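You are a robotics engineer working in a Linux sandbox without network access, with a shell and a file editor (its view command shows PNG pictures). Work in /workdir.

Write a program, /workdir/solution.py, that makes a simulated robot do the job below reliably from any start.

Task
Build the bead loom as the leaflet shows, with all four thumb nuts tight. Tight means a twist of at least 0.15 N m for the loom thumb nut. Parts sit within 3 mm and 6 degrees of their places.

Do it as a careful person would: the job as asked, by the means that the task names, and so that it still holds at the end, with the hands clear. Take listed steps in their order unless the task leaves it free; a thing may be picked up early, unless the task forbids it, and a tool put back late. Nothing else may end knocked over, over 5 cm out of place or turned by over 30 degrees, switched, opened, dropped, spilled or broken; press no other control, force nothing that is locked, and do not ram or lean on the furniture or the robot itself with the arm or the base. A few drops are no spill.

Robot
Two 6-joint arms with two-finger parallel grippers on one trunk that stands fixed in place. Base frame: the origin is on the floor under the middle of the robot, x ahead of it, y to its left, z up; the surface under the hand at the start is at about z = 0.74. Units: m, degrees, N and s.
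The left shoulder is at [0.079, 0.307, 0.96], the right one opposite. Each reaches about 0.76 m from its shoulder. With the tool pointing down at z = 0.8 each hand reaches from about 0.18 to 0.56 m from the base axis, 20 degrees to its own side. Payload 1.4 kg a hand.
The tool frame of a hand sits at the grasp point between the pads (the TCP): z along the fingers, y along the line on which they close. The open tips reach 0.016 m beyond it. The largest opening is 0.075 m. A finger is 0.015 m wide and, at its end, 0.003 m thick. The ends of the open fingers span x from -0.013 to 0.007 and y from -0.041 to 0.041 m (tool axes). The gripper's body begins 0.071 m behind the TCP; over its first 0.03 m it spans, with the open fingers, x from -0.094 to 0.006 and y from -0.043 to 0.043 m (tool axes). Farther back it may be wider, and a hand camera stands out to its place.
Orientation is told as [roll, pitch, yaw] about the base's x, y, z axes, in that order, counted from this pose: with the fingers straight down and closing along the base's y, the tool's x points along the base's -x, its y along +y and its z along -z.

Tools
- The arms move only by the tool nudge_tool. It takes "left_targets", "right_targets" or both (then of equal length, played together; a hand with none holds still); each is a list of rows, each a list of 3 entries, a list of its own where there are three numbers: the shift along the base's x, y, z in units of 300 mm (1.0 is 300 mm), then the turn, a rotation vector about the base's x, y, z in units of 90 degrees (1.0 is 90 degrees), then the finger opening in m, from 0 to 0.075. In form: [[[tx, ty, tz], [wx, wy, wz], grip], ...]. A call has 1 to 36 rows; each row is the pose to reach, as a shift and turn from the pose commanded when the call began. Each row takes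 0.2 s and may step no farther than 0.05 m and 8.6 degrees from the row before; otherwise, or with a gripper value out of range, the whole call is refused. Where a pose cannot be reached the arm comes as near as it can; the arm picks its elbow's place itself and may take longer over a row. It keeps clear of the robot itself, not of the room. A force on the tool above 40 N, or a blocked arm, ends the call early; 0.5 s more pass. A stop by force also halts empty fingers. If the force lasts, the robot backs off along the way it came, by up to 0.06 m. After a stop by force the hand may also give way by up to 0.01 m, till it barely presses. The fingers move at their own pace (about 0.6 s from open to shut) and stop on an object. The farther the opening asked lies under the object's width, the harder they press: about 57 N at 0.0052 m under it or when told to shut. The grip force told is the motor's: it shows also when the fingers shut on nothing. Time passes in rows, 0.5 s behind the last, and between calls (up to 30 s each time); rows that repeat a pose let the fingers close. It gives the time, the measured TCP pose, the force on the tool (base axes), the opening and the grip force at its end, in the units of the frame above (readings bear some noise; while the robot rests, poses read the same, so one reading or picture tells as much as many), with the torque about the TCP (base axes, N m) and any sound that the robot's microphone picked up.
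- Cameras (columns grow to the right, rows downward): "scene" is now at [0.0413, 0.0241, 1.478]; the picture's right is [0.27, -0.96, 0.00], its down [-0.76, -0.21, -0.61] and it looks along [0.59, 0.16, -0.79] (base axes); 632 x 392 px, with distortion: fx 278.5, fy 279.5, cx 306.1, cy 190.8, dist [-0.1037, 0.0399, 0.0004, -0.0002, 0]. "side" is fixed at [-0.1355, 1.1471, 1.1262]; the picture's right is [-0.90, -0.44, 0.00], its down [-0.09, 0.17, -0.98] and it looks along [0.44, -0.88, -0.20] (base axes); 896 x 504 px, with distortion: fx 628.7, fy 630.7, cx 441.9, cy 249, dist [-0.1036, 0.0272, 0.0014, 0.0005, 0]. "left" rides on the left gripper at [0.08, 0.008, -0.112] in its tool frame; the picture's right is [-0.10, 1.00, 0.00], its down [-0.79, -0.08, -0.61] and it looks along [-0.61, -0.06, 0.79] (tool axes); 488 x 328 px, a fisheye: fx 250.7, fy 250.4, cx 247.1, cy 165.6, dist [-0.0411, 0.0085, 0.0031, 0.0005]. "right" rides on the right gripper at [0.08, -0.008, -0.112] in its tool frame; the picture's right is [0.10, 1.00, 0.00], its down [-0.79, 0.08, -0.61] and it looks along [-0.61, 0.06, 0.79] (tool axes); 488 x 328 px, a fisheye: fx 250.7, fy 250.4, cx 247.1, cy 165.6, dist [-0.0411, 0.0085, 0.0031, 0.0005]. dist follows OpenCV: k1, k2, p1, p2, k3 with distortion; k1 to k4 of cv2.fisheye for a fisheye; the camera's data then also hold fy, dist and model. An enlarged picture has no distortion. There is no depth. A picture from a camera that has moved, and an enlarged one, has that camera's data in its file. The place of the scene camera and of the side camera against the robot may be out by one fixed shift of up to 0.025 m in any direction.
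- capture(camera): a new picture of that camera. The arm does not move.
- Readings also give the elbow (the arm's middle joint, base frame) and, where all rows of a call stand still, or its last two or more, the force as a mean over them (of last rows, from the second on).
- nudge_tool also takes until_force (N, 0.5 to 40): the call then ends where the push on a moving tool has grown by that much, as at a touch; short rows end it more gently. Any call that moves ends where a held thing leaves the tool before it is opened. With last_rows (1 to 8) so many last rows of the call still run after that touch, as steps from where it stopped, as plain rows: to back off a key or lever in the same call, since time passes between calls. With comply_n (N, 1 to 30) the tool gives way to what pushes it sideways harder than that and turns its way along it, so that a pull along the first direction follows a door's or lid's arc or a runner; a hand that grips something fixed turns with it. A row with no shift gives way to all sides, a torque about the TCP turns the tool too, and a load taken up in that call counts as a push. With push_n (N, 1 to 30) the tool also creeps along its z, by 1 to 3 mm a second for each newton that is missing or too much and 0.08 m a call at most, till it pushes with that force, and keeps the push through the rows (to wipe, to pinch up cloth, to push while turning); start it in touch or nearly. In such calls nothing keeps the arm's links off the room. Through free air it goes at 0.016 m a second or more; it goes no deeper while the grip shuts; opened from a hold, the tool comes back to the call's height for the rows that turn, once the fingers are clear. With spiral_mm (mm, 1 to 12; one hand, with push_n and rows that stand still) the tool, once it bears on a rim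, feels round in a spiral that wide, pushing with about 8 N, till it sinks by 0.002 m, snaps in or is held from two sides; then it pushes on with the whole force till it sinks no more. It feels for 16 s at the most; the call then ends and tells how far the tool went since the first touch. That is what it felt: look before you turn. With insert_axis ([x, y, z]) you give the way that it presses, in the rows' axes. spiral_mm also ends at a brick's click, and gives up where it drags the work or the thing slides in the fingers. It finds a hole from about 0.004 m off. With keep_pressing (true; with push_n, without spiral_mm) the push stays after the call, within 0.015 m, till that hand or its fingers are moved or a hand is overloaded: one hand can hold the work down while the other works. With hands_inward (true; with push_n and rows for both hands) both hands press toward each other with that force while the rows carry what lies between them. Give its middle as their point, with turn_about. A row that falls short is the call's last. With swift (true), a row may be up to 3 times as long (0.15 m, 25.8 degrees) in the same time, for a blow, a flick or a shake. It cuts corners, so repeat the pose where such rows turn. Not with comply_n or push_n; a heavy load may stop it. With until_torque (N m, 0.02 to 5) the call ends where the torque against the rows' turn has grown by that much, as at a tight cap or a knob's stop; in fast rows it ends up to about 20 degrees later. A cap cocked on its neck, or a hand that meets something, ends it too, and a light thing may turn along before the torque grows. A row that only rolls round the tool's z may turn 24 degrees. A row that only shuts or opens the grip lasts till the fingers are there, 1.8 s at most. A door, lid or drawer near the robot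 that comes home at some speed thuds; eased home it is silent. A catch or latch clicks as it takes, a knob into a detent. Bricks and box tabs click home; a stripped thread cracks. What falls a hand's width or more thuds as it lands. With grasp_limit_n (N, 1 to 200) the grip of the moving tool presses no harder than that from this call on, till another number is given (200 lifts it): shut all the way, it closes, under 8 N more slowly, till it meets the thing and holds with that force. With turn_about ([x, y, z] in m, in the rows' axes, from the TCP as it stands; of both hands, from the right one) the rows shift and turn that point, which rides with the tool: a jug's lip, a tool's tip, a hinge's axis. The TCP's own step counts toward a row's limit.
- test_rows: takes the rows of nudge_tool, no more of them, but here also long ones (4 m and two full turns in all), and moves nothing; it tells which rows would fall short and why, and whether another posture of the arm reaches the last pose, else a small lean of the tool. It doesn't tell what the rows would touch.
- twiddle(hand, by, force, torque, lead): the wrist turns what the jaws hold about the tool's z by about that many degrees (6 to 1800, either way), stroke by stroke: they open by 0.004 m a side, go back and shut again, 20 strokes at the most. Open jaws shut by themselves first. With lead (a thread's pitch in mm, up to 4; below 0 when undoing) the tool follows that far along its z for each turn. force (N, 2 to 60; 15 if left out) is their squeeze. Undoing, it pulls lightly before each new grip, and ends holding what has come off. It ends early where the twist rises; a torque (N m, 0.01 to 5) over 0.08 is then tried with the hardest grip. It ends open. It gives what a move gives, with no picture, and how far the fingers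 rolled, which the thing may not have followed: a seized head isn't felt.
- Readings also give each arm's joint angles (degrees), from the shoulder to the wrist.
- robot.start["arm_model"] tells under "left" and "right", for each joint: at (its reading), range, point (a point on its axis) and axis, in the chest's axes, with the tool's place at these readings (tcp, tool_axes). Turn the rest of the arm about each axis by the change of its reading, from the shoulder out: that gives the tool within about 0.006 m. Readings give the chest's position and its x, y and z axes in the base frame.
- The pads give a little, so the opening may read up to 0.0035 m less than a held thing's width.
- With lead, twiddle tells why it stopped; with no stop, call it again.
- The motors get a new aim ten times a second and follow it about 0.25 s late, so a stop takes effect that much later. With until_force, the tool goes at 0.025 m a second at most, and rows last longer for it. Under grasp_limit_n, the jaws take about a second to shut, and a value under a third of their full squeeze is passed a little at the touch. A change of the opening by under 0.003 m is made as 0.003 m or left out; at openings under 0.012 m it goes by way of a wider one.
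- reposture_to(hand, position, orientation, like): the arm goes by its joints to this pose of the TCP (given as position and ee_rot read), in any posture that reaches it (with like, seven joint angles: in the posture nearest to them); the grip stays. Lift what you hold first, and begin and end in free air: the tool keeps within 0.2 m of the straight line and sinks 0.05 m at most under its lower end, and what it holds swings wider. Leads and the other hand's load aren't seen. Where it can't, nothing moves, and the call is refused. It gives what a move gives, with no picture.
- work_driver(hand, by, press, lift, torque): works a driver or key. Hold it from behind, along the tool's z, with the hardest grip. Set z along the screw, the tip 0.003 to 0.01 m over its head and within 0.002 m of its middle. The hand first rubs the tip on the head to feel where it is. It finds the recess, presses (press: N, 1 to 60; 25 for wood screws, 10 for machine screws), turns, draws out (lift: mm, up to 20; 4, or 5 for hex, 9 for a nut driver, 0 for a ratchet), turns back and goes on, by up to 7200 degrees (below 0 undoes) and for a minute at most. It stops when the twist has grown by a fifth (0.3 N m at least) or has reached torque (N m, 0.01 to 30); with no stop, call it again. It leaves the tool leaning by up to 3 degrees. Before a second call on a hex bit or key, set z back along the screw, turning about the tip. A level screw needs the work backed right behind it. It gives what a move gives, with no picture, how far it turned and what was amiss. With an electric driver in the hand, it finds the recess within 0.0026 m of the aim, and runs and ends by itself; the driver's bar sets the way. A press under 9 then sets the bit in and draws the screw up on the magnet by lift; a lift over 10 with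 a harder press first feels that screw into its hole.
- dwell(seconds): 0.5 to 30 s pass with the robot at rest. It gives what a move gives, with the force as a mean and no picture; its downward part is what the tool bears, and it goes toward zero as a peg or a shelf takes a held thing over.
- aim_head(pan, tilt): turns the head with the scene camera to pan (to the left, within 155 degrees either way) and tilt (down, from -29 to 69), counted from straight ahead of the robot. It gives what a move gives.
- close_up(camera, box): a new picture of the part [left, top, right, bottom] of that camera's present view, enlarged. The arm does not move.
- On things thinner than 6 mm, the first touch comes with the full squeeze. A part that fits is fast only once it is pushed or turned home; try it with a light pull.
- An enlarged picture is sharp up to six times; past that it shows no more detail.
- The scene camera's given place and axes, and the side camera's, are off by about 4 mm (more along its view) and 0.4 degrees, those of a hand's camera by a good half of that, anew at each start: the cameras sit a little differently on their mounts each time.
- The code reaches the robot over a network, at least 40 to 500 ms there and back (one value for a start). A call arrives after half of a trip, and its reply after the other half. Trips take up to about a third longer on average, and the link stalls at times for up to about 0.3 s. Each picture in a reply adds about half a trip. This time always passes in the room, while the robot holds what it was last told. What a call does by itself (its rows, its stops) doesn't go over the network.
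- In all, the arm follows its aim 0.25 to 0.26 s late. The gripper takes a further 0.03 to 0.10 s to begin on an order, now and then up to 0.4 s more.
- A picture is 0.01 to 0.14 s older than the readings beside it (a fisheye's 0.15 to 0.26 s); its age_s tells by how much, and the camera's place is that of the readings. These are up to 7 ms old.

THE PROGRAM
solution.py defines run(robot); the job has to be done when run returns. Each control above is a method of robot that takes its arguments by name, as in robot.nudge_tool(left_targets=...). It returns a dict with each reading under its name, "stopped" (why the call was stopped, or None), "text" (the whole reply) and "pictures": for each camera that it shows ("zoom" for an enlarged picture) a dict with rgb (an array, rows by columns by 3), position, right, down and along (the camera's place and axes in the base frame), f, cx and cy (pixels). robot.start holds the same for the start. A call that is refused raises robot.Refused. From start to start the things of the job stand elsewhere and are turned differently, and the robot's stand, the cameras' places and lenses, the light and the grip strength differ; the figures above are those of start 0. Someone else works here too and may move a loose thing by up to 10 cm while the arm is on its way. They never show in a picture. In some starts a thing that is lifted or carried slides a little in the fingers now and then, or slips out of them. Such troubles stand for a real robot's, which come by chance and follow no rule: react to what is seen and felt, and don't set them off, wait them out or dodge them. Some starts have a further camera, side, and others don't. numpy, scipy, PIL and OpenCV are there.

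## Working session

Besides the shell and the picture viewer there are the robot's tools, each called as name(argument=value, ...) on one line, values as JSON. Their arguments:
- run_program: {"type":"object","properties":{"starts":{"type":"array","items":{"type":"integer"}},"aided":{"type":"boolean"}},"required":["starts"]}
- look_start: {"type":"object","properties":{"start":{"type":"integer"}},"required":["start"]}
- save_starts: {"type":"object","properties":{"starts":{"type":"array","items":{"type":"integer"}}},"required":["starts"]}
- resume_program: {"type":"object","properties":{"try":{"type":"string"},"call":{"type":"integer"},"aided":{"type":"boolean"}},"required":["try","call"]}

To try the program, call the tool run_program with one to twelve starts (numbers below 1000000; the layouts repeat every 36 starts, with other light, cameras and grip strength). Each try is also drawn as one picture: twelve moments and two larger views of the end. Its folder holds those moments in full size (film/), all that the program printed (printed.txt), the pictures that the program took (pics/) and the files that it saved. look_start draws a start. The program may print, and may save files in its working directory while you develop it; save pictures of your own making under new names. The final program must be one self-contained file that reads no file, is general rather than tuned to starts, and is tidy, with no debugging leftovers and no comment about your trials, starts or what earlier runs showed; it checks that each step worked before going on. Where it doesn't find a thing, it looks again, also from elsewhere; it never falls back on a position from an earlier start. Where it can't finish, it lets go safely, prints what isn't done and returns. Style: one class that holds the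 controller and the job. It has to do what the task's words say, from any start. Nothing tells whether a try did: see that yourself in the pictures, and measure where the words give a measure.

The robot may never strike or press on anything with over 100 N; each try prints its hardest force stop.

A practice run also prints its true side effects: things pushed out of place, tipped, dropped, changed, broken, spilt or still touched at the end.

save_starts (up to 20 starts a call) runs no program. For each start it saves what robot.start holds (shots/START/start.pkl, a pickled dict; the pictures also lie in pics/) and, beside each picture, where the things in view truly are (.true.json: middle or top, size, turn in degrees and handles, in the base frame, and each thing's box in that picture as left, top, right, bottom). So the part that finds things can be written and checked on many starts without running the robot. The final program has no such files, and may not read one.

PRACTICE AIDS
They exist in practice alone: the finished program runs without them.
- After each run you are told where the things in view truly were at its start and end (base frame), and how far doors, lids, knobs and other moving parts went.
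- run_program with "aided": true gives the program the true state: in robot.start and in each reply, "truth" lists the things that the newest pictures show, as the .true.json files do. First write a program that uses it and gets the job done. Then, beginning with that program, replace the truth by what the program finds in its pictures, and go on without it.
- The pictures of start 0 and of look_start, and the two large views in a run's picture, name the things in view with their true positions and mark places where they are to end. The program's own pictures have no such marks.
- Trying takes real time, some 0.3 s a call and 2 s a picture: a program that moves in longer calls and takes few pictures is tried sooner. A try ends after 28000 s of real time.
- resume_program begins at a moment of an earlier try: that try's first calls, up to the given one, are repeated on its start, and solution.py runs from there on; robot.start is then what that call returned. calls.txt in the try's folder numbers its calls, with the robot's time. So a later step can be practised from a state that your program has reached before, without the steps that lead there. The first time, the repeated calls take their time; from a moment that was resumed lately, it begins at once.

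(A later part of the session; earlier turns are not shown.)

```bash
cd /workdir && sed -n 1,520p src/f_robot.py
```

```text
# ----------------------------------------------------------------------------------- controller

WHOLE, WIDE, NEAR, FINGERS = [50, 0, 440, 200], [90, 0, 400, 190], [120, 0, 370, 200], [160, 90, 334, 250]
PATIENCE = 16  # setbacks before giving up
DIPS = 16  # tries at a place before the part is taken anew
THREAD = .005  # how far a nut has to be screwed down after it meets the thread


class LoomBuilder:
    """Surveys the table, does the next step of the leaflet, and starts over until the loom is complete.

    A step that goes wrong raises RuntimeError; the hands then let go and the step is planned afresh.
    """

    def __init__(self, robot):
        self.robot, self.reading = robot, robot.start
        self.scene, self.tiles, self.tight = None, None, set()
        self.arms = [Record(name=name, side=side, error=np.zeros(9), drift=np.eye(4), sightings=[], mishaps=[],
                            opening=.075, load=None, close_in=False) for name, side in (("left", 1), ("right", -1))]
        for arm in self.arms:
            arm.aim = self.joints(arm)
            arm.mount = arm.given_mount = inv(self.read_tool(arm)) @ camera_pose(self.reading["pictures"][arm.name])

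    # ---- readings

    def call(self, control, **arguments):
        reply = getattr(self.robot, control)(**arguments)
        if "left_position" in reply:
            self.reading = reply
        return reply

    def read_tool(self, arm):
        rotation = Rotation.from_euler("xyz", self.reading[arm.name + "_ee_rot"], degrees=True).as_matrix()
        return pose(rotation, self.reading[arm.name + "_position"]) @ DOWN

    def joints(self, arm):
        return inverse(arm.side, self.read_tool(arm))

    def tool(self, arm):
        return tool_at(arm, self.joints(arm))

    def width(self, arm):
        return self.reading[arm.name + "_grip_width"]

    # ---- moving

    def play(self, paths, **options):
        """Leads arms through rows of joint angles, aiming ahead by each joint's friction; tells of a stop."""
        aims = []
        for arm, rows in paths:
            at, aim = self.joints(arm), [arm.aim]
            for q in [*rows, rows[-1]]:
                aim.append(q + np.clip(aim[-1] - at + 3 * (q - at), -JOINT_FRICTION, JOINT_FRICTION))
                at = q
            aims.append((arm, np.array(aim)))
        for first in range(0, len(paths[0][1]) + 1, 36):
            targets = {}
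            for arm, aim in aims:
                poses = forward(arm.side, aim[first:first + 37])
                steps = [step_to(poses[0], T) for T in poses[1:]]
                targets[arm.name + "_targets"] = [[(step[:3] / .3).tolist(), (step[3:] / DEG / 90).tolist(), arm.opening]
                                                  for step in steps]
            stopped = self.call("nudge_tool", **targets, **options)["stopped"]
            for arm, aim in aims:
                arm.aim = self.joints(arm) if stopped else aim[first:first + 37][-1]
                self.check_load(arm)
            if stopped and not any(name.startswith("until") for name in options):
                raise RuntimeError(f"a move was stopped: {stopped}")
            if stopped:
                return True
        return False

    def follow(self, arm, rows, **options):
        """Plays rows, and unless they are stopped, learns from where the arm comes to rest."""
        stopped = self.play([(arm, rows)], **options)
        if not stopped:
            q = self.joints(arm)
            arm.aim = q + np.clip(arm.aim + .6 * (q - rows[-1]) - q, -JOINT_FRICTION - .7, JOINT_FRICTION + .7)
        return stopped

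    def rows_to(self, arm, goal, shift):
        return spaced(arm.side, [self.joints(arm), *joints_for(arm, straight(self.tool(arm), goal, shift))])

    def line(self, arm, goal):
        self.follow(arm, self.rows_to(arm, goal, .025))

    def settle(self, arm, goal, tolerance=.9, tries=4):
        """Goes to goal, and corrects until the tool is within tolerance (mm; twice as much in height) of it."""
        for _ in range(tries):
            if norm(step_to(self.tool(arm), goal) / spread((tolerance, tolerance, 2 * tolerance), tolerance)) < 1:
                break
            self.line(arm, goal)

    def feel(self, arm, goal, force=8):
        """Goes straight toward goal until something is in the way; gives the distance that is left."""
        way = goal[:3, 3] - self.tool(arm)[:3, 3]
        left, way = norm(way), unit(way)
        arm.close_in, stalls = True, 0
        for _ in range(6):
            self.follow(arm, self.rows_to(arm, goal, .005), until_force=force)
            before, left = left, (goal[:3, 3] - self.tool(arm)[:3, 3]) @ way
            stalls += before - left < .001
            if left < .004 or stalls > 1:
                break
            goal = shifted(self.tool(arm), left * way)
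        return left

    def travel(self, arm, goal):
        """Goes to goal by a way over the top of things."""
        points = hand_points(max(arm.opening, self.width(arm)))
        if arm.load is not None:
            edges = KINDS[arm.load.part.kind].shape.edges
            points = np.vstack([points, apply(arm.load.T, edges[::len(edges) // 150 + 1, :3])])
        stops = [self.joints(arm), joints_for(arm, goal)]
        if self.scene is not None:
            stops = route(arm, obstacles(self.scene, arm.load and arm.load.part), stops[0], goal, points)
        arm.drift, arm.close_in = np.eye(4), False
        self.follow(arm, spaced(arm.side, [*stops[:-1], joints_for(arm, goal)]))

    def park(self, arm):
        """Takes the arm out of the head camera's view."""
        goal = attitude([.19, .5, 1], 45) if arm.side > 0 else attitude([.22, -.42, 1], -30)
        if norm(step_to(self.tool(arm), goal)[:3]) > .04:
            self.travel(arm, goal)

    def grip(self, arms, opening, **options):
        for arm in arms:
            arm.opening = float(np.clip(opening, 0, .075))
        self.call("nudge_tool", **{arm.name + "_targets": [[[0, 0, 0], [0, 0, 0], arm.opening]] for arm in arms}, **options)

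    def back_away(self, arm, rise=.02):
        arm.close_in = False
        start, above, clear = way_out(self.tool(arm), rise)
        poses = np.vstack([straight(start, above, .012), straight(above, clear, .025)])
        self.follow(arm, spaced(arm.side, [self.joints(arm), *joints_for(arm, poses)]))

    def check_load(self, arm):
        if arm.load is not None and self.width(arm) < arm.load.width - .005:
            part, arm.load = arm.load.part, None
            self.scene.parts = [other for other in self.scene.parts if other is not part]
            raise RuntimeError(f"the {part.kind} left the fingers")

    # ---- looking

    def zoom(self, camera, window):
        return self.call("close_up", camera=camera, box=window)["pictures"]["zoom"]

    def look(self, arm, window):
        picture = self.zoom(arm.name, window)
        q = inverse(arm.side, camera_pose(picture) @ inv(arm.given_mount))
        view = make_view(picture["rgb"], picture["f"], (picture["cx"], picture["cy"]), tool_at(arm, q) @ arm.mount)
        view.q, view.hand = q, hand_solids(self.width(arm))
        return view

    def screens(self, arm, view):
        """The solids of the hand and of what it holds."""
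        held = [] if arm.load is None else [placed(KINDS[arm.load.part.kind].shape, arm.load.T)]
        return placed(join(view.hand, *held), tool_at(arm, view.q)).solids

    def take_bearings(self, arm, view, s, rough=False):
        """Corrects the tool's pose by where a shape of known place shows; tells whether it showed."""
        tool, screens = tool_at(arm, view.q), self.screens(arm, view)
        pivot = pose(position=tool[:3, 3])
        s = placed(s, inv(pivot))

        def attempt(deviation, reach, trials):
            starts = [pivot] + [T for _, T in slide(view, s, trials, reach, screens)[:3]]
            found = max((fit([view], s, pivot, deviation, screens, T) for T in starts), key=lambda result: result.gain)
            found.information -= np.diag(deviation ** -2.)
            return found

        found = attempt(spread(4, 1.5), 20, [pivot])
        if rough or found.score < .4:
            tilts = (-4, 0, 4)
            trials = [shifted(pivot, depth * view.T[:3, 2]) @ turn(X, a) @ turn(Y, b) @ turn(Z, c)
                      for a in tilts for b in tilts for c in tilts for depth in (-.015, 0, .015)]
            wide = attempt(spread(20, 4), 60, trials)
            found = wide if wide.score > found.score + .06 * (not rough) else found
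        if found.score < .22:
            return False
        tool = pivot @ inv(found.T) @ tool
        arm.sightings.append(sighting(view.q, tool, found.information))
        calibrate(arm)
        arm.drift = tool @ inv(calibrated(arm.side, view.q, arm.error))
        view.T = tool @ arm.mount
        return True

    def find_near(self, arm, view, part):
        """The part's pose in a hand camera's view, if it lies much as expected; else notes how it does lie."""
        k, found = KINDS[part.kind], examine(view, self.scene, part, self.screens(arm, view))
        distance, turned = apart(k, found.T, part.T)
        if found.score > .3 and distance < .009 and turned < 12:
            return closest_same(k, found.T, part.T)
        if found.score > .32:
            part.T, part.score, part.merit = found.T, 0, 1
            arm.mishaps.pop()
        else:
            part.misses += 1
        raise RuntimeError(f"the {part.kind} does not lie as it was seen")

    def study_load(self, arm, s):
        """Looks how the part lies in the fingers, and how the tool stands to the shape."""
        load, view = arm.load, self.look(arm, NEAR)
        k = KINDS[load.part.kind]
        own = Record(**{**vars(view), "T": arm.mount})
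        for _ in range(3):
            held, deviation = placed(k.shape, load.taken), spread((2, .5, 1.2), (.7, 2, .7))
            matches = slide(own, held, turn(Y, np.arange(-24, 25, 3)), 50, view.hand.solids)
            found = max((fit([own], held, np.eye(4), deviation, view.hand.solids, T)
                         for T in [np.eye(4)] + [T for _, T in matches[:2]]), key=lambda result: result.gain)
            if found.score < (.32 if k is KINDS["nut"] else .22):
                raise RuntimeError(f"the {load.part.kind} does not lie in the fingers as expected")
            load.T = found.T @ load.taken
            if norm(step_to(np.eye(4), found.T) / deviation) < 1.6:
                break
            load.taken = load.T
        if not self.take_bearings(arm, view, s):
            raise RuntimeError("the hand camera does not show what is expected")

    def find_mount(self, arm):
        """Finds where the hand's camera sits against the fingers."""
        self.grip([arm], .04)
        view = self.look(arm, FINGERS)
        grey = np.log(view.rgb.astype(np.float32) + 20).mean(2)
        grey = np.clip(grey - np.percentile(grey, 15), .25, .8).astype(np.float32)
        view.T, view.tone = arm.given_mount, cv2.GaussianBlur(np.dstack([grey, 0 * grey, 0 * grey]), (0, 0), .8)
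        fingers = finger_edges(self.width(arm))
        found = fit([view], fingers, np.eye(4), spread(3, .3), start=slide(view, fingers, [np.eye(4)], 30)[0][1])
        if found.score > .2:
            arm.mount = inv(found.T) @ arm.given_mount

    def calibrate_arm(self, arm):
        """Looks at the table from postures as unlike as those of the job."""
        y = max(arm.side * self.scene.base[1, 3], 0)
        for x, out, z, yaw, tilt in ((.46, .08, .93, -25, 15), (.43, .14, .89, -85, 0), (.43, .2, .9, 55, 0),
                                     (.54, .12, .89, -15, 38), (.4, .02, .89, -20, 5)):
            self.travel(arm, attitude([x, arm.side * (y + out), z], arm.side * yaw, tilt))
            self.take_bearings(arm, self.look(arm, WIDE), scene_shape(self.scene), rough=True)
        self.park(arm)
        if len(arm.sightings) < 3:
            raise RuntimeError(f"the {arm.name} hand's camera does not show the table as expected")

    def find_table(self):
        """Aims the head, finds the board, and takes the first pictures around it."""
        for pan, tilt in ((3, 56), (0, 50), (8, 60)):
            self.call("aim_head", pan=pan, tilt=tilt)
            picture = self.call("capture", camera="scene")["pictures"]["scene"]
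            middle = np.array([.5, .02])
            for _ in range(2):
                self.tiles = tiles_around(picture, middle)
                pictures = [self.zoom("scene", tile) for tile in self.tiles]
                board = find_board(overhead_view(pictures, camera_pose(picture), middle)).T[:2, 3]
                if np.abs(board - middle).max() < .03:
                    self.scene = first_scene(pictures, middle)
                    break
                middle = np.clip(board, (.4, -.15), (.65, .2))
            if self.scene is not None:
                return pictures
        raise RuntimeError("the board and the base do not show")

    def search(self, name):
        """Looks with the hand cameras for a part that the head camera does not see."""
        scene = self.scene
        for x, out, yaw, lean in ((.57, .14, -80, 25), (.44, .14, -80, 0), (.55, .3, 80, 20), (.3, .2, -60, 0), (.36, .34, 60, 0)):
            for arm in self.arms:
                goal = shifted(turn(Y, -lean) @ attitude([0, 0, 0], arm.side * yaw), [x, arm.side * out, .93])
                self.travel(arm, goal)
                view = self.look(arm, WHOLE)
                self.take_bearings(arm, view, scene_shape(scene))
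                self.park(arm)
                picture = dict(rgb=view.rgb, f=view.f, cx=view.centre[0], cy=view.centre[1])
                view = overhead_view([picture], view.T, scene.middle)
                find_parts(view, scene, colour_masks(view, scene.board), name)
                if any(part.kind == name and part.place is None for part in scene.parts):
                    return

    def survey(self):
        """Brings the scene up to date from the head camera; at first, also calibrates the arms."""
        for arm in self.arms:
            self.park(arm)
        pictures = self.find_table() if self.scene is None else [self.zoom("scene", tile) for tile in self.tiles]
        scene = self.scene
        view = overhead_view(pictures, scene.head, scene.middle)
        clarity = follow_loom(view, scene)
        if clarity <= .25:
            raise RuntimeError("the loom does not show")
        scene.parts = [part for part in scene.parts if still_there(view, scene, part, clarity)]
        self.tight &= {part.place for part in scene.parts if part.kind == "nut"}
        add_new_parts(view, scene)
        for arm in self.arms:
            if len(arm.sightings) < 3:
                self.find_mount(arm)
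                self.calibrate_arm(arm)

    # ---- handling parts

    def pick(self, part, move):
        arm, k = move.arm, KINDS[part.kind]
        grasp, width, rise = k.grasps.tools[move.grasp], k.grasps.widths[move.grasp], rise_for(self.scene, k, part.T)
        arm.opening = float(move.opening)
        self.travel(arm, way_out(move.start @ grasp, rise)[2])
        view = self.look(arm, NEAR)
        if not self.take_bearings(arm, view, scene_shape(self.scene)):
            raise RuntimeError("the hand camera does not show what is expected")
        start = self.find_near(arm, view, part) @ inv(part.T) @ move.start
        way = way_out(start @ grasp, rise)
        self.settle(arm, way[1], 1.2)
        if self.feel(arm, way[0]) > .004:
            raise RuntimeError(f"the fingers met something on their way to the {part.kind}")
        self.settle(arm, way[0], 1.8)
        slip = step_to(np.eye(4), inv(self.tool(arm)) @ way[0]) * [1, 0, 1, 0, 1, 0]
        self.grip([arm], 0, grasp_limit_n=30 if k is KINDS["dish"] else 200)
        if not -.0045 < self.width(arm) - width < .002:
            raise RuntimeError(f"the fingers did not close on the {part.kind} as expected")
        held = moved(np.eye(4), slip) @ inv(grasp)
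        arm.load = Record(part=part, T=held, taken=held, width=self.width(arm), home=way)
        self.line(arm, way[1])

    def release(self, arm, room):
        arm.load = None
        self.grip([arm], self.width(arm) + .001 + 2 * room)
        self.back_away(arm)

    def set_down(self, arm, goal, end):
        """Puts the load down on a free spot, where it settles from the pose goal into the pose end."""
        part, world = arm.load.part, scene_shape(self.scene, arm.load.part)
        self.travel(arm, shifted(goal, .025 * Z) @ inv(arm.load.T))
        self.study_load(arm, world)
        self.line(arm, shifted(goal, .012 * Z) @ inv(arm.load.T))
        if self.feel(arm, shifted(goal, -.0015 * Z) @ inv(arm.load.T), 7) > .008:
            raise RuntimeError(f"the {part.kind} met something on its way down")
        part.T = end
        self.release(arm, .007)

    def seat(self, arm, goal, place, room):
        """Lowers the load into its place on the loom, and lets go once it is seen to sit.

        It dips the load lightly, at spots ever farther around the one that the camera gives, until it sinks.
        A load that bears too early is farther along the line of sight than it seems, and the spots shift for that.
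        """
        part, loom, up = arm.load.part, loom_shape(self.scene), self.scene.base[:3, 2]
        k = KINDS[part.kind]
        spare = THREAD * (k is KINDS["nut"])
        goal, entry = shifted(goal, up * spare), k.entry - spare

        def over(height, aside=0):
            return shifted(goal, up * height + aside) @ inv(arm.load.T)

        def height():
            return (point(self.tool(arm) @ arm.load.T, k.middle) - point(goal, k.middle)) @ up

        def straight_to(level):
            return shifted(self.tool(arm), up * (level - height()))

        self.travel(arm, over(entry + .018))
        self.study_load(arm, loom)
        sight = point(goal, k.middle) - (over(0) @ arm.mount)[:3, 3]
        slant, centre = sight / (sight @ up) - up, 0
        for i in range(DIPS):
            if not np.isfinite(strain(joints_for(arm, over(0)) * .97 + JOINT_LIMITS.mean(1) * .03)):
                break
            if i % 4 == 0:
                self.line(arm, over(entry + .005))
                self.study_load(arm, loom)
            spot = centre + point(turn(Z, 137.5 * i), X * 1.5 * MM * np.cbrt(i))
            self.settle(arm, over(entry + .003, spot), tries=2 if i else 4)
            self.play([(arm, self.rows_to(arm, straight_to(entry - .005), .004))])
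            if height() < entry - .0022:
                self.feel(arm, straight_to(-.003))
                self.study_load(arm, loom)
                if sits(k, self.tool(arm) @ arm.load.T, goal):
                    part.T, part.place = goal, place
                    return self.release(arm, room)
            else:
                centre = unit(slant) * min(.7 * norm(slant) * (height() - entry + .002), .003)
            self.line(arm, straight_to(entry + .004))
        raise RuntimeError(f"the {part.kind} does not go into its place")

    def carry(self, part, move):
        if not np.isfinite(move.cost):
            raise RuntimeError(f"there is no way to take the {part.kind}")
        grasps = KINDS[part.kind].grasps
        move.arm.mishaps.append(move.start @ grasps.tools[move.grasp])
        self.pick(part, move)
        if move.place is None:
            self.set_down(move.arm, move.goal, move.end)
        else:
            self.seat(move.arm, move.goal, move.place, .6 * grasps.rooms[move.grasp])
        move.arm.mishaps.pop()

    def let_go(self):
        """After a setback: puts any load back where it was taken from, opens the fingers and backs away."""
        for arm in self.arms:
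            if arm.load is not None:
                home = arm.load.home
                rise = rise_for(self.scene, KINDS[arm.load.part.kind], self.tool(arm) @ arm.load.T)
                self.line(arm, shifted(self.tool(arm), (rise + .01) * Z))
                self.travel(arm, home[1])
                self.feel(arm, home[0], 6)
            if arm.close_in and arm.opening == 0:
                self.release(arm, .006)
            elif arm.close_in:
                self.back_away(arm)

    # ---- the job

    def bring_base(self):
        """Clears the way, then carries the base by two studs to where both arms reach all its places."""
        scene, shift = self.scene, plan_base(self.scene)
        if shift.in_way:
            moves = [(part, plan_aside(self.arms, scene, part, shift)) for part in shift.in_way]
            return self.carry(*min(moves, key=lambda option: option[1].cost))
        handles = plan_handles(self.arms, scene, shift.goal)
        if any(handle is None for handle in handles):
            raise RuntimeError("there is no way to take the base")
        for arm, handle in zip(self.arms, handles):
            way, arm.opening = way_out(handle, .03), STUD_OPENING
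            self.travel(arm, way[2])
            if not self.take_bearings(arm, self.look(arm, NEAR), loom_shape(scene)):
                raise RuntimeError("the base is not where it was")
            self.line(arm, way[1])
            if self.feel(arm, way[0]) > .004:
                raise RuntimeError("the fingers met something on their way to a stud")
        self.grip(self.arms, 0, grasp_limit_n=200)
        if min(self.width(arm) for arm in self.arms) < .002:
            raise RuntimeError("the fingers missed a stud")
        start, end = (lifted_base(T, np.mean(handles, axis=0)[:3, 3], scene.base) for T in (scene.base, shift.goal))
        way = [straight(scene.base, start, .005), straight(start, end, .012), straight(end, shift.goal, .004)]
        shifts = np.vstack(way) @ inv(scene.base)
        stopped = self.play([(arm, joints_for(arm, shifts @ self.tool(arm))) for arm in self.arms], until_force=25)
        move_loom(scene, shifted(shift.goal, (self.tool(self.arms[0]) - shifts[-1] @ handles[0])[:3, 3] * [1, 1, 0]))
        self.grip(self.arms, self.width(self.arms[0]) + .02)
        for arm in self.arms:
            self.back_away(arm, .03)
        if stopped:
            raise RuntimeError("the base met something")

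    def add_part(self, name, free):
        """Makes the best next move with a loose part of this kind; the far places are filled first."""
        scene, k = self.scene, KINDS[name]
        if not any(part.kind == name and part.place is None for part in scene.parts):
            self.search(name)
        parts = [part for part in scene.parts if part.kind == name and part.place is None]
        if not parts:
            raise RuntimeError(f"no loose {name} shows")
        out = {place: (scene.base @ k.places[place])[0, 3] for place in free}
        places = [place for place in free if out[place] > max(out.values()) - .04]
        for detours in (0, 3):
            moves = [(part, plan_move(self.arms, scene, part, places, loom_zone(scene.base), detours)) for part in parts]
            part, move = min(moves, key=lambda option: option[1].cost + 4 * (option[0].merit < CERTAIN))
            if move.cost < 5.5:
                break
        self.carry(part, move)

    def tighten(self, nut):
        """Screws a nut down stroke by stroke, until it resists the twist that counts as tight, with a reserve."""
        arm, tools = plan_strokes(self.arms, self.scene, nut)
        if len(tools) < 6:
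            raise RuntimeError("there is no room to turn a nut")
        loom, above = loom_shape(self.scene, nut), shifted(tools, .018 * Z)
        marks, corrections = [len(tools) - 1, len(tools) // 2, 0], []
        arm.opening = NUT_OPENING
        self.travel(arm, shifted(above[-1], .012 * Z))
        for before, i in zip(marks[:1] + marks, marks):
            self.follow(arm, spaced(arm.side, [self.joints(arm), *joints_for(arm, above[np.r_[before:i:-3, i]])]))
            if not self.take_bearings(arm, self.look(arm, NEAR), loom):
                raise RuntimeError("the loom is not where it was")
            corrections.append(joints_for(arm, tools[i]))
        rows = joints_for(arm, tools)
        corrections = np.array(corrections) - rows[marks]
        rows += np.array([np.interp(np.arange(len(tools)), marks[::-1], column[::-1]) for column in corrections.T]).T
        if self.feel(arm, tools[0]) > .003:
            raise RuntimeError("the fingers met something on their way to a nut")
        firm = False
        for _ in range(4 + int(3200 / 5 / len(rows))):
            self.grip([arm], 0, grasp_limit_n=200 if firm else 45)
            if not .016 < self.width(arm) < .023:
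                raise RuntimeError("the fingers did not close on a nut as expected")
            if firm:
                stopped = self.play([(arm, spaced(arm.side, rows[:13], degrees=3))], until_torque=.25)
            else:
                stopped = self.play([(arm, rows[np.r_[1:len(rows) - 1:3, -1]])], until_torque=.15, swift=True)
            self.grip([arm], NUT_OPENING)
            if firm and stopped:
                break
            firm, reached = stopped, np.abs(rows - self.joints(arm)).sum(1).argmin()
            self.follow(arm, rows[np.r_[reached:0:-3, 0]], swift=True)
        self.back_away(arm)
        view = self.look(arm, NEAR)
        seat = self.scene.base @ KINDS["nut"].places[nut.place]
        if self.take_bearings(arm, view, loom):
            trials = [fit([view], KINDS["nut"].shape, T, spread((.5, .5, 3), .5), self.screens(arm, view))
                      for T in (seat, shifted(seat, THREAD * Z))]
            nut.T = max(trials, key=lambda result: result.gain).T
        if not (firm and stopped and nut.T[2, 3] - seat[2, 3] < .002):
            raise RuntimeError("a nut is not tight yet")
        self.tight.add(nut.place)

    def undone(self):
        """The kinds that are not complete, in the leaflet's order, each with its free places."""
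        parts = [] if self.scene is None else self.scene.parts
        kinds = []
        for name, k in KINDS.items():
            seated = [part for part in parts if part.kind == name and part.place is not None]
            free = [place for place in range(len(k.places)) if all(part.place != place for part in seated)]
            if free or name == "nut" and len(self.tight) < len(seated):
                kinds.append((name, free))
        return kinds

    def advance(self):
        name, free = self.undone()[0]
        loose = [part for part in self.scene.parts if part.kind == "nut" and part.place not in {None, *self.tight}]
        if farthest_reach(self.scene.base) > .533 or self.scene.base[0, 3] < .41:
            self.bring_base()
        elif name == "nut" and loose:
            self.tighten(loose[0])
        else:
            self.add_part(name, free)

    def build(self):
```

```bash
cd /workdir && sed -n 520,540p src/f_robot.py; cat src/e_plan.py
```

```text
    def build(self):
        setbacks = 0
        for _ in range(70):
            try:
                self.let_go()
                self.survey()
                if not self.undone() or setbacks >= PATIENCE:
                    break
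                self.advance()
            except (RuntimeError, self.robot.Refused) as trouble:
                setbacks += 1
                print("Setback:", trouble)
                if setbacks > PATIENCE + 1:
                    break
        left = ", ".join(name + "s" * (len(KINDS[name].places) > 1) for name, _ in self.undone())
        print(f"Not done: {left}." if left else "The loom is built and its four nuts are tight.")


def run(robot):
    LoomBuilder(robot).build()
# ----------------------------------------------------------------------------------------- arms
# Joint angles: shoulder yaw, shoulder pitch, elbow, wrist pitch, wrist swing, roll. An arm is a
# record with its side, its calibration (error), and a local correction from the last look (drift).

DOWN = np.diag([-1., 1, -1, 1])
UPPER_ARM, FOREARM, WRIST, TOOL = .264, np.array([.245, 0, .06]), .0741, np.array([.044, 0, .1662])
JOINT_LIMITS = np.array([[-100, 100], [-80, 110], [33, 165], [-84, 84], [-84, 84], [-113, 113]])
JOINT_FRICTION = np.array([.13, .42, .21, .23, .18, .17])
PLINTH_FRONT, PLINTH_TOP = .157, .843  # the plate on which the arms stand
HAND_BALLS = np.array([(80, 0, -112, 33), (-56, 0, -60, 73), (-44, 0, -173, 42)]) * MM  # what has to keep off it


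def attitude(position, yaw, tilt=0):
    """The tool there, pointing down or tilted away from its wrist."""
    return shifted(turn(Z, yaw) @ turn(Y, -tilt) @ DOWN, position)


def shoulder(side):
    return np.array([.06, .3 * side, .96])


def forward(side, q):
    yaw, pitch, elbow, wrist, swing, roll = np.moveaxis(q, -1, 0)
    T = pose(position=shoulder(side)) @ turn(Z, yaw) @ at_mm(20, 0, 0) @ turn(Y, pitch) @ pose(position=Z * UPPER_ARM)
    T = T @ turn(Y, elbow - 90) @ pose(position=FOREARM) @ turn(Y, wrist - 90) @ pose(position=-Z * WRIST)
    return T @ turn(X, swing) @ turn(Z, roll) @ DOWN @ pose(position=TOOL)


def inverse(side, T, least_bend=0):
    """The joint angles for tool poses; the tool falls short where the elbow would have to be straighter."""
    w = point(T, -TOOL) - shoulder(side)
    yaw = np.arctan2(w[..., 1], w[..., 0])
    M = turn(Z, -yaw / DEG) @ T @ DOWN
    lean = np.arctan2(M[..., 0, 2], M[..., 2, 2])
    out, up = np.hypot(w[..., 0], w[..., 1]) - .02 + WRIST * np.sin(lean), w[..., 2] + WRIST * np.cos(lean)
    lower = norm(FOREARM)
    cosine = (out ** 2 + up ** 2 - UPPER_ARM ** 2 - lower ** 2) / (2 * UPPER_ARM * lower)
    bend = np.arccos(np.clip(cosine, -1, np.cos(least_bend * DEG)))
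    pitch = np.arctan2(out, up) - np.arctan2(lower * np.sin(bend), UPPER_ARM + lower * np.cos(bend))
    elbow = bend + np.arctan2(FOREARM[2], FOREARM[0])
    swing, roll = -np.arcsin(np.clip(M[..., 1, 2], -1, 1)), np.arctan2(M[..., 1, 0], M[..., 1, 1])
    return np.stack([yaw, pitch, elbow, lean + np.pi - pitch - elbow, swing, roll], -1) / DEG


def calibrated(side, q, error):
    return shifted(forward(side, q + error[:6]), error[6:9] * MM)


def tool_at(arm, q):
    """Where the tool truly is at these readings."""
    return arm.drift @ calibrated(arm.side, q, arm.error)


def joints_for(arm, T):
    """The readings at which the tool truly is at T."""
    q = inverse(arm.side, shifted(inv(arm.drift) @ T, -arm.error[6:9] * MM), least_bend=17)
    return q - arm.error[:6]


def strain(q):
    """A cost that grows toward the joints' limits and the plinth, and is infinite beyond them."""
    balls = apply(forward(1, q), HAND_BALLS[:, :3])
    gaps = norm(np.maximum(balls[..., ::2] - [PLINTH_FRONT, PLINTH_TOP], 0), axis=-1) - HAND_BALLS[:, 3]
    margin = np.concatenate([np.minimum(q - JOINT_LIMITS[:, 0], JOINT_LIMITS[:, 1] - q) / 18, gaps / .02], -1)
    return np.where(margin.min(-1) < 0, np.inf, (np.clip(1 - margin, 0, 1) ** 2).sum(-1))


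def calibrate(arm):
    """Fits the joints' offsets and the arm's place to all its sightings."""
    q, seen, roots = (np.array(column) for column in zip(*arm.sightings))
    usual = np.array([1.2, 1.2, 1.2, 4, 4, 4, 15, 15, 10])

    def misfit(error):
        T = calibrated(arm.side, q, error)
        turns = Rotation.from_matrix(seen[:, :3, :3] @ np.swapaxes(T[:, :3, :3], 1, 2)).as_rotvec()
        steps = np.c_[seen[:, :3, 3] - T[:, :3, 3], turns]
        return np.r_[error / usual, (roots @ steps[..., None]).ravel()]

    arm.error = least_squares(misfit, arm.error, loss="soft_l1", x_scale=usual).x


def sighting(q, T, information):
    """A look's verdict on the tool's pose, weighted by what it showed and by what the model leaves out."""
    values, vectors = np.linalg.eigh(information * np.outer(spread(1, .3), spread(1, .3)))
    values = np.maximum(values, 0)
    return q, T, np.sqrt(values / (1 + values))[:, None] * vectors.T / spread(1, .3)


# ------------------------------------------------------------------------------------- planning

CELL = .002
GRID = np.stack(np.meshgrid(np.arange(.1, 1, CELL), np.arange(-.8, .8, CELL), [BOARD_TOP], indexing="ij"), -1)[:, :, 0]
MARGINS = ((1, np.inf), (2, 1.5), (3, .5), (5, .2))  # cells to keep around obstacles, and the cost of not doing so
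DETOUR = 3.
STUD_OPENING, NUT_OPENING = .03, .032


def cells_of(points):
    index = np.rint((points[..., :2] - GRID[0, 0, :2]) / CELL).astype(int)
    return np.clip(index[..., 0], 0, GRID.shape[0] - 1), np.clip(index[..., 1], 0, GRID.shape[1] - 1)


def paint(heights, solids):
    """Raises the height map to the tops of the solids."""
    for body in solids:
        rows, columns = cells_of(np.array([body.points.min(0), body.points.max(0)]))
        window = np.s_[rows[0]:rows[1] + 1, columns[0]:columns[1] + 1]
        slope = np.where(np.abs(body.planes[:, 2]) < 1e-6, 1e-6, body.planes[:, 2])
        z = -(GRID[window][..., :2] @ body.planes[:, :2].T + body.planes[:, 3]) / slope
        top, bottom = z[..., slope > 0].min(-1), z[..., slope < 0].max(-1)
        heights[window] = np.maximum(heights[window], np.where(top >= bottom, top, 0))


def obstacles(scene, without=None):
    """The height of all that stands on the table, plain and with each of the margins around it."""
    heights = np.where(scene.cloth, TABLE_TOP + .04, TABLE_TOP).astype(np.float32)
    heights[inside_board(scene.board, GRID) > -MM] = BOARD_TOP
    heights[GRID[..., 0] < PLINTH_FRONT] = PLINTH_TOP
    heights[GRID[..., 1] < scene.board[1, 3] - BOARD_LENGTH / 2 - .17] = 2
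    paint(heights, solids_of(scene, without)[len(BOARD.solids):])
    if scene.leaflet is not None:
        paint(heights, placed(shape(solids=[solid([(x, y, z) for x in (-212, 212) for y, z in
                                                   ((0, 0), (150, 260), (250, 0))])]), scene.leaflet).solids)
    return Record(heights=heights, widened=[widened(heights, cells) for cells, _ in MARGINS])


def crowding(around, points):
    """The cost of each set of points for being near obstacles."""
    cells, z = cells_of(points), points[..., 2] - .8 * MM
    cost = np.zeros(points.shape[:-2])
    for heights, (_, penalty) in zip(around.widened, MARGINS):
        cost += np.where((z < heights[cells]).any(-1), penalty, 0)
    return cost


def way_out(tools, rise):
    """From grasps: up between the neighbours, then back along the fingers."""
    closing = tools[..., :3, 1]
    raised = shifted(tools, rise * unit(Z - closing * closing[..., 2:]))
    return [tools, raised, shifted(raised, -.035 * tools[..., :3, 2])]


def pose_costs(arm, way):
    """The cost of tool poses for their slant and for the strain on the arm along their way."""
    slant, askew = angle(way[0][:, :3, 2], -Z), np.abs(90 - angle(way[0][:, :3, 1], Z))
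    cost = np.where((slant < 66) & (askew < 42), .6 * (slant / 45) ** 2 + .3 * (askew / 30) ** 2, np.inf)
    i = np.flatnonzero(np.isfinite(cost))
    cost[i] += np.max([strain(joints_for(arm, tools[i])) for tools in way], axis=0, initial=0)
    for T in arm.mishaps:
        apart = ((way[0][i, :3] - T[:3]) ** 2 / [.4, .4, .4, .03 ** 2]).sum((1, 2))
        cost[i] += 1.5 * np.exp(-apart)
    return cost


def way_crowding(around, way, openings):
    return np.max([crowding(around, apply(tools, hand_points(openings))) for tools in way], axis=0)


def best_grasps(arm, k, T, around, way_from, rooms, among=None):
    """For each of the kind's grasps, the best of the part's same-looking poses to use it on.

    rooms lists how far the fingers stand open, as shares of the grasp's usual room, with a cost for each.
    """
    g = k.grasps
    among = np.arange(len(g.tools)) if among is None else among
    poses = T @ k.same
    way = way_from((poses[:, None] @ g.tools[among]).reshape(-1, 4, 4))
    reach = pose_costs(arm, way).reshape(len(poses), len(among))
    best = Record(costs=np.full(len(g.tools), np.inf), poses=np.zeros_like(g.tools), openings=g.widths.copy())
    for turns in np.argsort(reach, axis=0):
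        for share, extra in rooms:
            least = reach[turns, np.arange(len(among))] + extra
            j = np.flatnonzero(least < best.costs[among])
            if len(j):
                i, openings = among[j], np.minimum(g.widths[among[j]] + 2 * share * g.rooms[among[j]], .075)
                costs = least[j] + way_crowding(around, [tools[turns[j] * len(among) + j] for tools in way[:2]], openings)
                better = costs < best.costs[i]
                i = i[better]
                best.costs[i], best.poses[i], best.openings[i] = costs[better], poses[turns[j][better]], openings[better]
    return best


def rise_for(scene, k, T):
    """How far a part has to go straight up to come free."""
    points = apply(inv(scene.base) @ T, k.shape.edges[::5, :3])
    on_loom = (np.abs(points[:, :2].mean(0)) < [.15, .092]).all()
    return max(.02, .083 - points[:, 2].min()) if on_loom else .02


def pick_options(arm, scene, k, T, around, among=None):
    rise = rise_for(scene, k, T)
    return best_grasps(arm, k, T, around, lambda tools: way_out(tools, rise), ((1, 0), (.55, .5)), among)


def rough_picks(arm, scene, k, T, around, picks):
    """Adds grasps that meet a small part askew, so that it has to turn into line as the fingers close."""
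    middle, across_part = point(T, k.middle), np.flatnonzero(k.grasps.widths < .03)
    for yaw in (0, -15, 15, -30, 30) if k.round_about is not Z else (0,):
        for roll in (0, -15, 15, -30, 30):
            nudge = turn(Z, yaw) @ turn(T[:3, 0] if k.round_about is not Z else unit(np.cross(T[:3, 2] + MM, Z)), roll)
            turned = shifted(nudge @ shifted(T, -middle), middle)
            other = best_grasps(arm, k, turned, around, lambda tools: way_out(tools, .02), ((1.2, 0), (.85, .5)),
                                across_part if abs(yaw) > 20 or roll else None)
            costs = other.costs + 1 + (yaw / 20) ** 2 + (roll / 18) ** 2
            better = costs < picks.costs
            picks.costs[better], picks.poses[better] = costs[better], other.poses[better]
            picks.openings[better] = other.openings[better]


def place_options(arm, scene, k, place, around):
    """The grasps with which a part can be put in that place. A strong slant blurs what the camera sees of it."""
    lift = scene.base[:3, 2] * (k.entry + .006)
    seats = best_grasps(arm, k, scene.base @ k.places[place], around, lambda tools: [tools, shifted(tools, lift)], ((.6, 0),))
    seats.costs += (angle((seats.poses @ k.grasps.tools)[:, :3, 2], -Z) / 38) ** 4
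    return seats


def set_down_attitudes(k, rest, i):
    """Poses in which grasp i can leave the part in that rest at height zero, each with a cost."""
    up, tolerance = rest
    G, seen = k.grasps.tools[i], set()
    for u in k.same[:, :3, :3] @ up:
        key = tuple(np.round(u @ G[:3, :3], 2))
        if abs(key[1]) < .1 and key[2] < -.1 and key not in seen:
            seen.add(key)
            for lean in np.unique(-np.sign(key[0]) * tolerance * np.array([0, .5, 1])):
                T = aligning(u, Z) @ turn(G[:3, 1], lean)
                T = shifted(T, -point(T, k.middle) * [1, 1, 0] - Z * apply(T, k.shape.edges[:, :3])[:, 2].min())
                if apply(T @ G, hand_points(k.grasps.widths[i]))[:, 2].min() > 1.2 * MM:
                    yield T, abs(lean) / 20 + .6 * (angle((T @ G)[:3, 2], -Z) / 45) ** 2


def righted(k, T, up):
    """The pose in which a part comes to rest when it is let go at a slight lean."""
    ups, points = (T @ k.same)[:, :3, :3] @ up, apply(T, k.shape.edges[:, :3])
    foot = points[points[:, 2].argmin()]
    return shifted(aligning(ups[ups[:, 2].argmax()], Z) @ shifted(T, -foot), foot)


def free_room(scene, around, keep_clear):
    """How far each cell is from anything but bare board, or anything but bare table beside the board."""
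    local = np.abs(apply(inv(scene.board), GRID.reshape(-1, 3))).reshape(GRID.shape)
    beside = scene.table & (local[..., 0] < BOARD_LENGTH / 2 + .11) & (local[..., 1] < BOARD_WIDTH / 2 + .02)
    levels = (np.abs(around.heights - BOARD_TOP) < 1e-4, beside & (around.heights < TABLE_TOP + 1e-4))
    return sum(cv2.distanceTransform((level & ~keep_clear).astype(np.uint8), cv2.DIST_L2, 3) for level in levels) * CELL


def set_downs(arm, k, picks, rest, around, room, most):
    """The best few moves that leave the part in that rest on a free spot, unlike each other."""
    g = k.grasps
    ways = sorted(((picks.costs[i] + g.costs[i] + cost, i, T) for i in np.flatnonzero(np.isfinite(picks.costs))
                   for T, cost in set_down_attitudes(k, rest, i)), key=lambda way: way[0])[:6]
    spots = np.dstack([GRID[..., :2], around.heights])[::10, ::10][room[::10, ::10] > .016]
    out = norm((spots - shoulder(arm.side))[:, :2], axis=1)
    spots, out = spots[(out > .25) & (out < .56)], out[(out > .25) & (out < .56)]
    yaws, options = turn(Z, np.arange(0, 360, 15)), []
    for cost, i, T in ways:
        goals = shifted((yaws @ T)[:, None], spots).reshape(-1, 4, 4)
        outline = k.shape.edges[::max(1, len(k.shape.edges) // 40), :3]
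        free = room[cells_of(apply(goals, outline))].min(1)
        costs = cost + np.tile(((out - .39) / .15) ** 2, len(yaws)) + np.clip(1 - free / .035, 0, 1) * 1.5
        costs, goals = costs[free > .007], goals[free > .007]
        way = way_out(goals @ g.tools[i], .02)
        costs += pose_costs(arm, way) - .6 * (angle((T @ g.tools[i])[:3, 2], -Z) / 45) ** 2
        j = np.argsort(costs)[:300]
        costs = costs[j] + way_crowding(around, [way[0][j]], g.widths[i] + 2 * g.rooms[i])
        options += [(c, i, goal) for c, goal in zip(costs, goals[j]) if np.isfinite(c)]
    moves = []
    for cost, i, goal in sorted(options, key=lambda option: option[0]):
        if all(norm(step_to(goal @ g.tools[i], other.goal @ g.tools[other.grasp]) / spread(90, 40)) > 1 for other in moves):
            moves.append(Record(arm=arm, grasp=i, start=picks.poses[i], opening=picks.openings[i], goal=goal,
                                end=righted(k, goal, rest[0]), place=None, cost=cost))
        if len(moves) == most:
            break
    return moves


def plan_move(arms, scene, part, places, keep_clear, detours=3):
    """The next move that takes the part toward one of the places: there, or to a spot on the way."""
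    k, around = KINDS[part.kind], obstacles(scene, part)
    seats = {(arm.name, place): place_options(arm, scene, k, place, around) for arm in arms for place in places}
    room = free_room(scene, around, keep_clear)

    def search(T, left, may_stay):
        moves = [Record(cost=np.inf)]
        picks = {arm.name: pick_options(arm, scene, k, T, around) for arm in arms}
        for arm in arms:
            pick = picks[arm.name]
            for place in places:
                seat = seats[arm.name, place]
                costs = pick.costs + seat.costs + k.grasps.costs
                i = costs.argmin()
                moves.append(Record(arm=arm, grasp=i, start=pick.poses[i], opening=pick.openings[i],
                                    goal=seat.poses[i], place=place, cost=costs[i]))
        now = rest_of(k, T)
        if left == detours > 0 and k.size < .03 and min(pick.costs.min() for pick in picks.values()) > 3:
            for arm in arms:
                rough_picks(arm, scene, k, T, around, picks[arm.name])
        for rest in range(now + may_stay):
            if left and min(move.cost for move in moves) > (DETOUR + 1.5) * (rest + 1) + 1:
                ways = [move for arm in arms for move in set_downs(arm, k, picks[arm.name], k.rests[rest], around, room, 3)]
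                for move in sorted(ways, key=lambda way: way.cost)[:4 if rest == 0 else 2]:
                    move.cost += DETOUR + search(move.end, left - 1, rest == 0 and rest < now).cost
                    moves.append(move)
        return min(moves, key=lambda move: move.cost)

    return search(part.T, detours, True)


def footprint(s, poses, margin):
    """The cells within margin of the ground that a shape covers on a straight way through these poses."""
    cells = np.stack(cells_of(apply(np.array(poses), s.edges[:, :3]).reshape(-1, 3))[::-1], -1)
    mask = cv2.fillConvexPoly(np.zeros(GRID.shape[:2], np.uint8), cv2.convexHull(cells.astype(np.int32)), 1)
    return widened(mask, round(margin / CELL)) > 0


def loom_zone(base):
    """Where nothing should be set down: close to the loom or behind it."""
    return footprint(BASE, [base, shifted(base, .3 * X)], .025)


def farthest_reach(base):
    """How far the nearer arm has to reach for the hardest place, counted as for a nut."""
    places = apply(base, np.c_[STUDS + [PEG, RING], np.zeros(6)] * MM)
    out = np.min([norm((places - shoulder(side))[:, :2], axis=1) for side in (-1, 1)], axis=0)
    return max(out[:4].max(), out[4:].max() - .035)


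def plan_base(scene):
    """Where the base has to go for all its places to be in reach, its way there, and the parts in that way."""
    rim = scene.board[0, 3] - BOARD_WIDTH / 2
    heading = turn(Z, 90 * np.sign(scene.base[1, 0]))
    loose = [(part, cells_of(apply(part.T, KINDS[part.kind].shape.edges[::3, :3])))
             for part in scene.parts if part.place is None]
    options = []
    for x in np.arange(.435, .49, .01):
        for y in np.arange(-.06, .061, .01):
            goal = shifted(heading, [x, y, BOARD_TOP])
            if farthest_reach(goal) < .523:
                sweep = footprint(BASE, [scene.base, goal], .01) & ~footprint(BASE, [scene.base], .004)
                sweep |= footprint(BASE, [goal], .014)
                in_way = [part for part, cells in loose if sweep[cells].any()]
                overhang = max(rim - apply(goal, np.c_[STUDS, np.zeros(4)] * MM)[:, 0].min(), rim + .04 - x, 0)
                cost = (max(farthest_reach(goal) - .49, 0) / .02) ** 2 + (overhang / .01) ** 2
                cost += sum(1 + 25 * KINDS[part.kind].size for part in in_way) + 3 * norm(step_to(scene.base, goal)[:3])
                options.append(Record(goal=goal, sweep=sweep, in_way=in_way, cost=cost))
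    return min(options, key=lambda option: option.cost)


def plan_aside(arms, scene, part, shift):
    """The move that takes a part out of the base's way, to a spot from which it can go on later."""
    k, around = KINDS[part.kind], obstacles(scene, part)
    keep_clear = widened(shift.sweep.astype(np.uint8), 5).astype(bool) | loom_zone(shift.goal)
    room, now = free_room(scene, around, keep_clear), rest_of(k, part.T)
    moves = [Record(cost=np.inf)]
    for arm in arms:
        picks = pick_options(arm, scene, k, part.T, around)
        if picks.costs.min() > 3 and k.size < .03:
            rough_picks(arm, scene, k, part.T, around, picks)
        for rest in range(now + 1):
            for move in set_downs(arm, k, picks, k.rests[rest], around, room, 2):
                there = Record(**{**vars(part), "T": move.end})
                later = Record(**{**vars(scene), "base": shift.goal, "parts": [p for p in scene.parts if p is not part]})
                onward = plan_move(arms, later, there, range(len(k.places)), keep_clear, 0).cost
                move.cost += min(onward, DETOUR + 4) + DETOUR * rest
                moves.append(move)
    return min(moves, key=lambda move: move.cost)


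def over_stud(base, stud, height, depth, yaws, tilt):
    """Tool poses that close on a stud's axis at that height, with the tips depth beyond it (mm)."""
    centre = point(base, np.r_[stud, height] * MM)
    return attitude(centre, yaws, tilt) @ pose(position=Z * depth * MM - FINGERTIP)


def plan_handles(arms, scene, goal):
    """For each arm, the grasp on one of the two nearer studs by which it carries the base."""
    def where(stud):
        return point(scene.base, np.r_[stud, 0] * MM)

    pair = min((STUDS[:2], STUDS[2:]), key=lambda studs: where(np.mean(studs, axis=0))[0])
    around, grasps = obstacles(scene), []
    square = np.arctan(-scene.base[0, 0] / scene.base[1, 0]) / DEG
    for arm in arms:
        stud = max(pair, key=lambda stud: arm.side * where(stud)[1])
        yaws = square - arm.side * np.arange(-10, 41, 10)
        tools = np.vstack([over_stud(scene.base, stud, height, depth, yaws, tilt)
                           for height, depth in ((50, 10), (68, 6), (74, 4)) for tilt in range(0, 61, 5)])
        way, later = way_out(tools, .03), way_out(goal @ inv(scene.base) @ tools, .03)
        costs = pose_costs(arm, way + later) + way_crowding(around, way[:1], STUD_OPENING) + 20 * tools[:, 2, 3]
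        grasps.append(tools[costs.argmin()] if np.isfinite(costs.min()) else None)
    return grasps


def lifted_base(T, hands, base):
    """A pose of the base, raised and tipped up behind so that its feet clear the board's rim though it sags."""
    between = point(T @ inv(base), hands)
    tipped = turn(Y, -40 * (T[0, 3] - between[0])) @ shifted(T, -between)
    return shifted(tipped, between + .013 * Z)


def plan_strokes(arms, scene, nut):
    """The arm and the longest clockwise run of tool poses in which its fingers can turn the nut."""
    around, yaws = obstacles(scene, nut), np.arange(180, -181, -5)
    options = []
    for arm in arms:
        for tilt in range(0, 41, 5):
            tools = over_stud(scene.base, STUDS[nut.place], 74.5 + tilt / 20, 6, yaws, tilt)
            costs = pose_costs(arm, way_out(tools, .015)[:2]) + way_crowding(around, [tools], NUT_OPENING)
            free = np.r_[False, np.isfinite(costs) & (joints_for(arm, tools)[:, 2] > 38), False]
            for first, last in np.flatnonzero(np.diff(free)).reshape(-1, 2):
                spare = max(0, last - first - 37) // 2
                run = np.s_[first + spare:last - spare]
                options.append((40 / len(tools[run]) * 4 + costs[run].mean(), arm, tools[run]))
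    return min(options, key=lambda option: option[0], default=(0, None, ()))[1:]


def spaced(side, stops, shift=.042, degrees=7.2):
    """Rows of joint angles that lead through the stops in steps no longer than these."""
    rows = []
    for a, b in zip(stops, stops[1:]):
        T = forward(side, np.linspace(a, b, 13))
        turns = Rotation.from_matrix(T[1:, :3, :3] @ np.swapaxes(T[:-1, :3, :3], 1, 2)).magnitude() / DEG
        longest = max(norm(np.diff(T[:, :3, 3], axis=0), axis=1).max() / shift, turns.max() / degrees)
        rows += list(np.linspace(a, b, int(12 * longest) + 2)[1:])
    return np.array(rows)


def straight(start, goal, shift):
    """Poses on the straight way to goal, at most that shift apart."""
    step = step_to(start, goal)
    n = int(max(norm(step[:3]) / shift, norm(step[3:]) / DEG / 6)) + 1
    return np.array([moved(start, step * (i + 1) / n) for i in range(n)])


def raised(arm, T, points, level, pull):
    """Joint angles that lift the points to that level, nearer to the shoulder by pull or as far as needed."""
    lift = level - apply(T, points)[:, 2].min()
    inward = unit((shoulder(arm.side) - T[:3, 3]) * [1, 1, 0])
    if lift <= 0:
        return joints_for(arm, T)
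    q = joints_for(arm, shifted(T, Z * lift + np.outer(pull + np.arange(0, .2, .01), inward)))
    return np.clip(q[np.argmax(q[:, 2] > 38)], *JOINT_LIMITS.T)


def route(arm, around, q, goal, points):
    """Stops on a way to the goal on which the points, given in the tool's frame, stay well above everything."""
    options = []
    for pull in (0, .05, .1):
        for level in np.arange(.85, 1, .03):
            stops = [q, *[raised(arm, T, points, level, pull) for T in (tool_at(arm, q), goal)], joints_for(arm, goal)]
            way = apply(tool_at(arm, np.vstack([q, spaced(arm.side, stops, .01, 3)])), points)
            gaps = (way[..., 2] - around.widened[-1][cells_of(way)]).min(1)
            wanted = np.min([gaps[end] - .002 + .4 * norm(way - way[end], axis=-1).min(1) for end in (0, -1)], axis=0)
            options.append(((np.minimum(wanted, .02) - gaps).max(), stops))
            if options[-1][0] <= 0:
                return stops
    return min(options, key=lambda option: option[0])[1]
```

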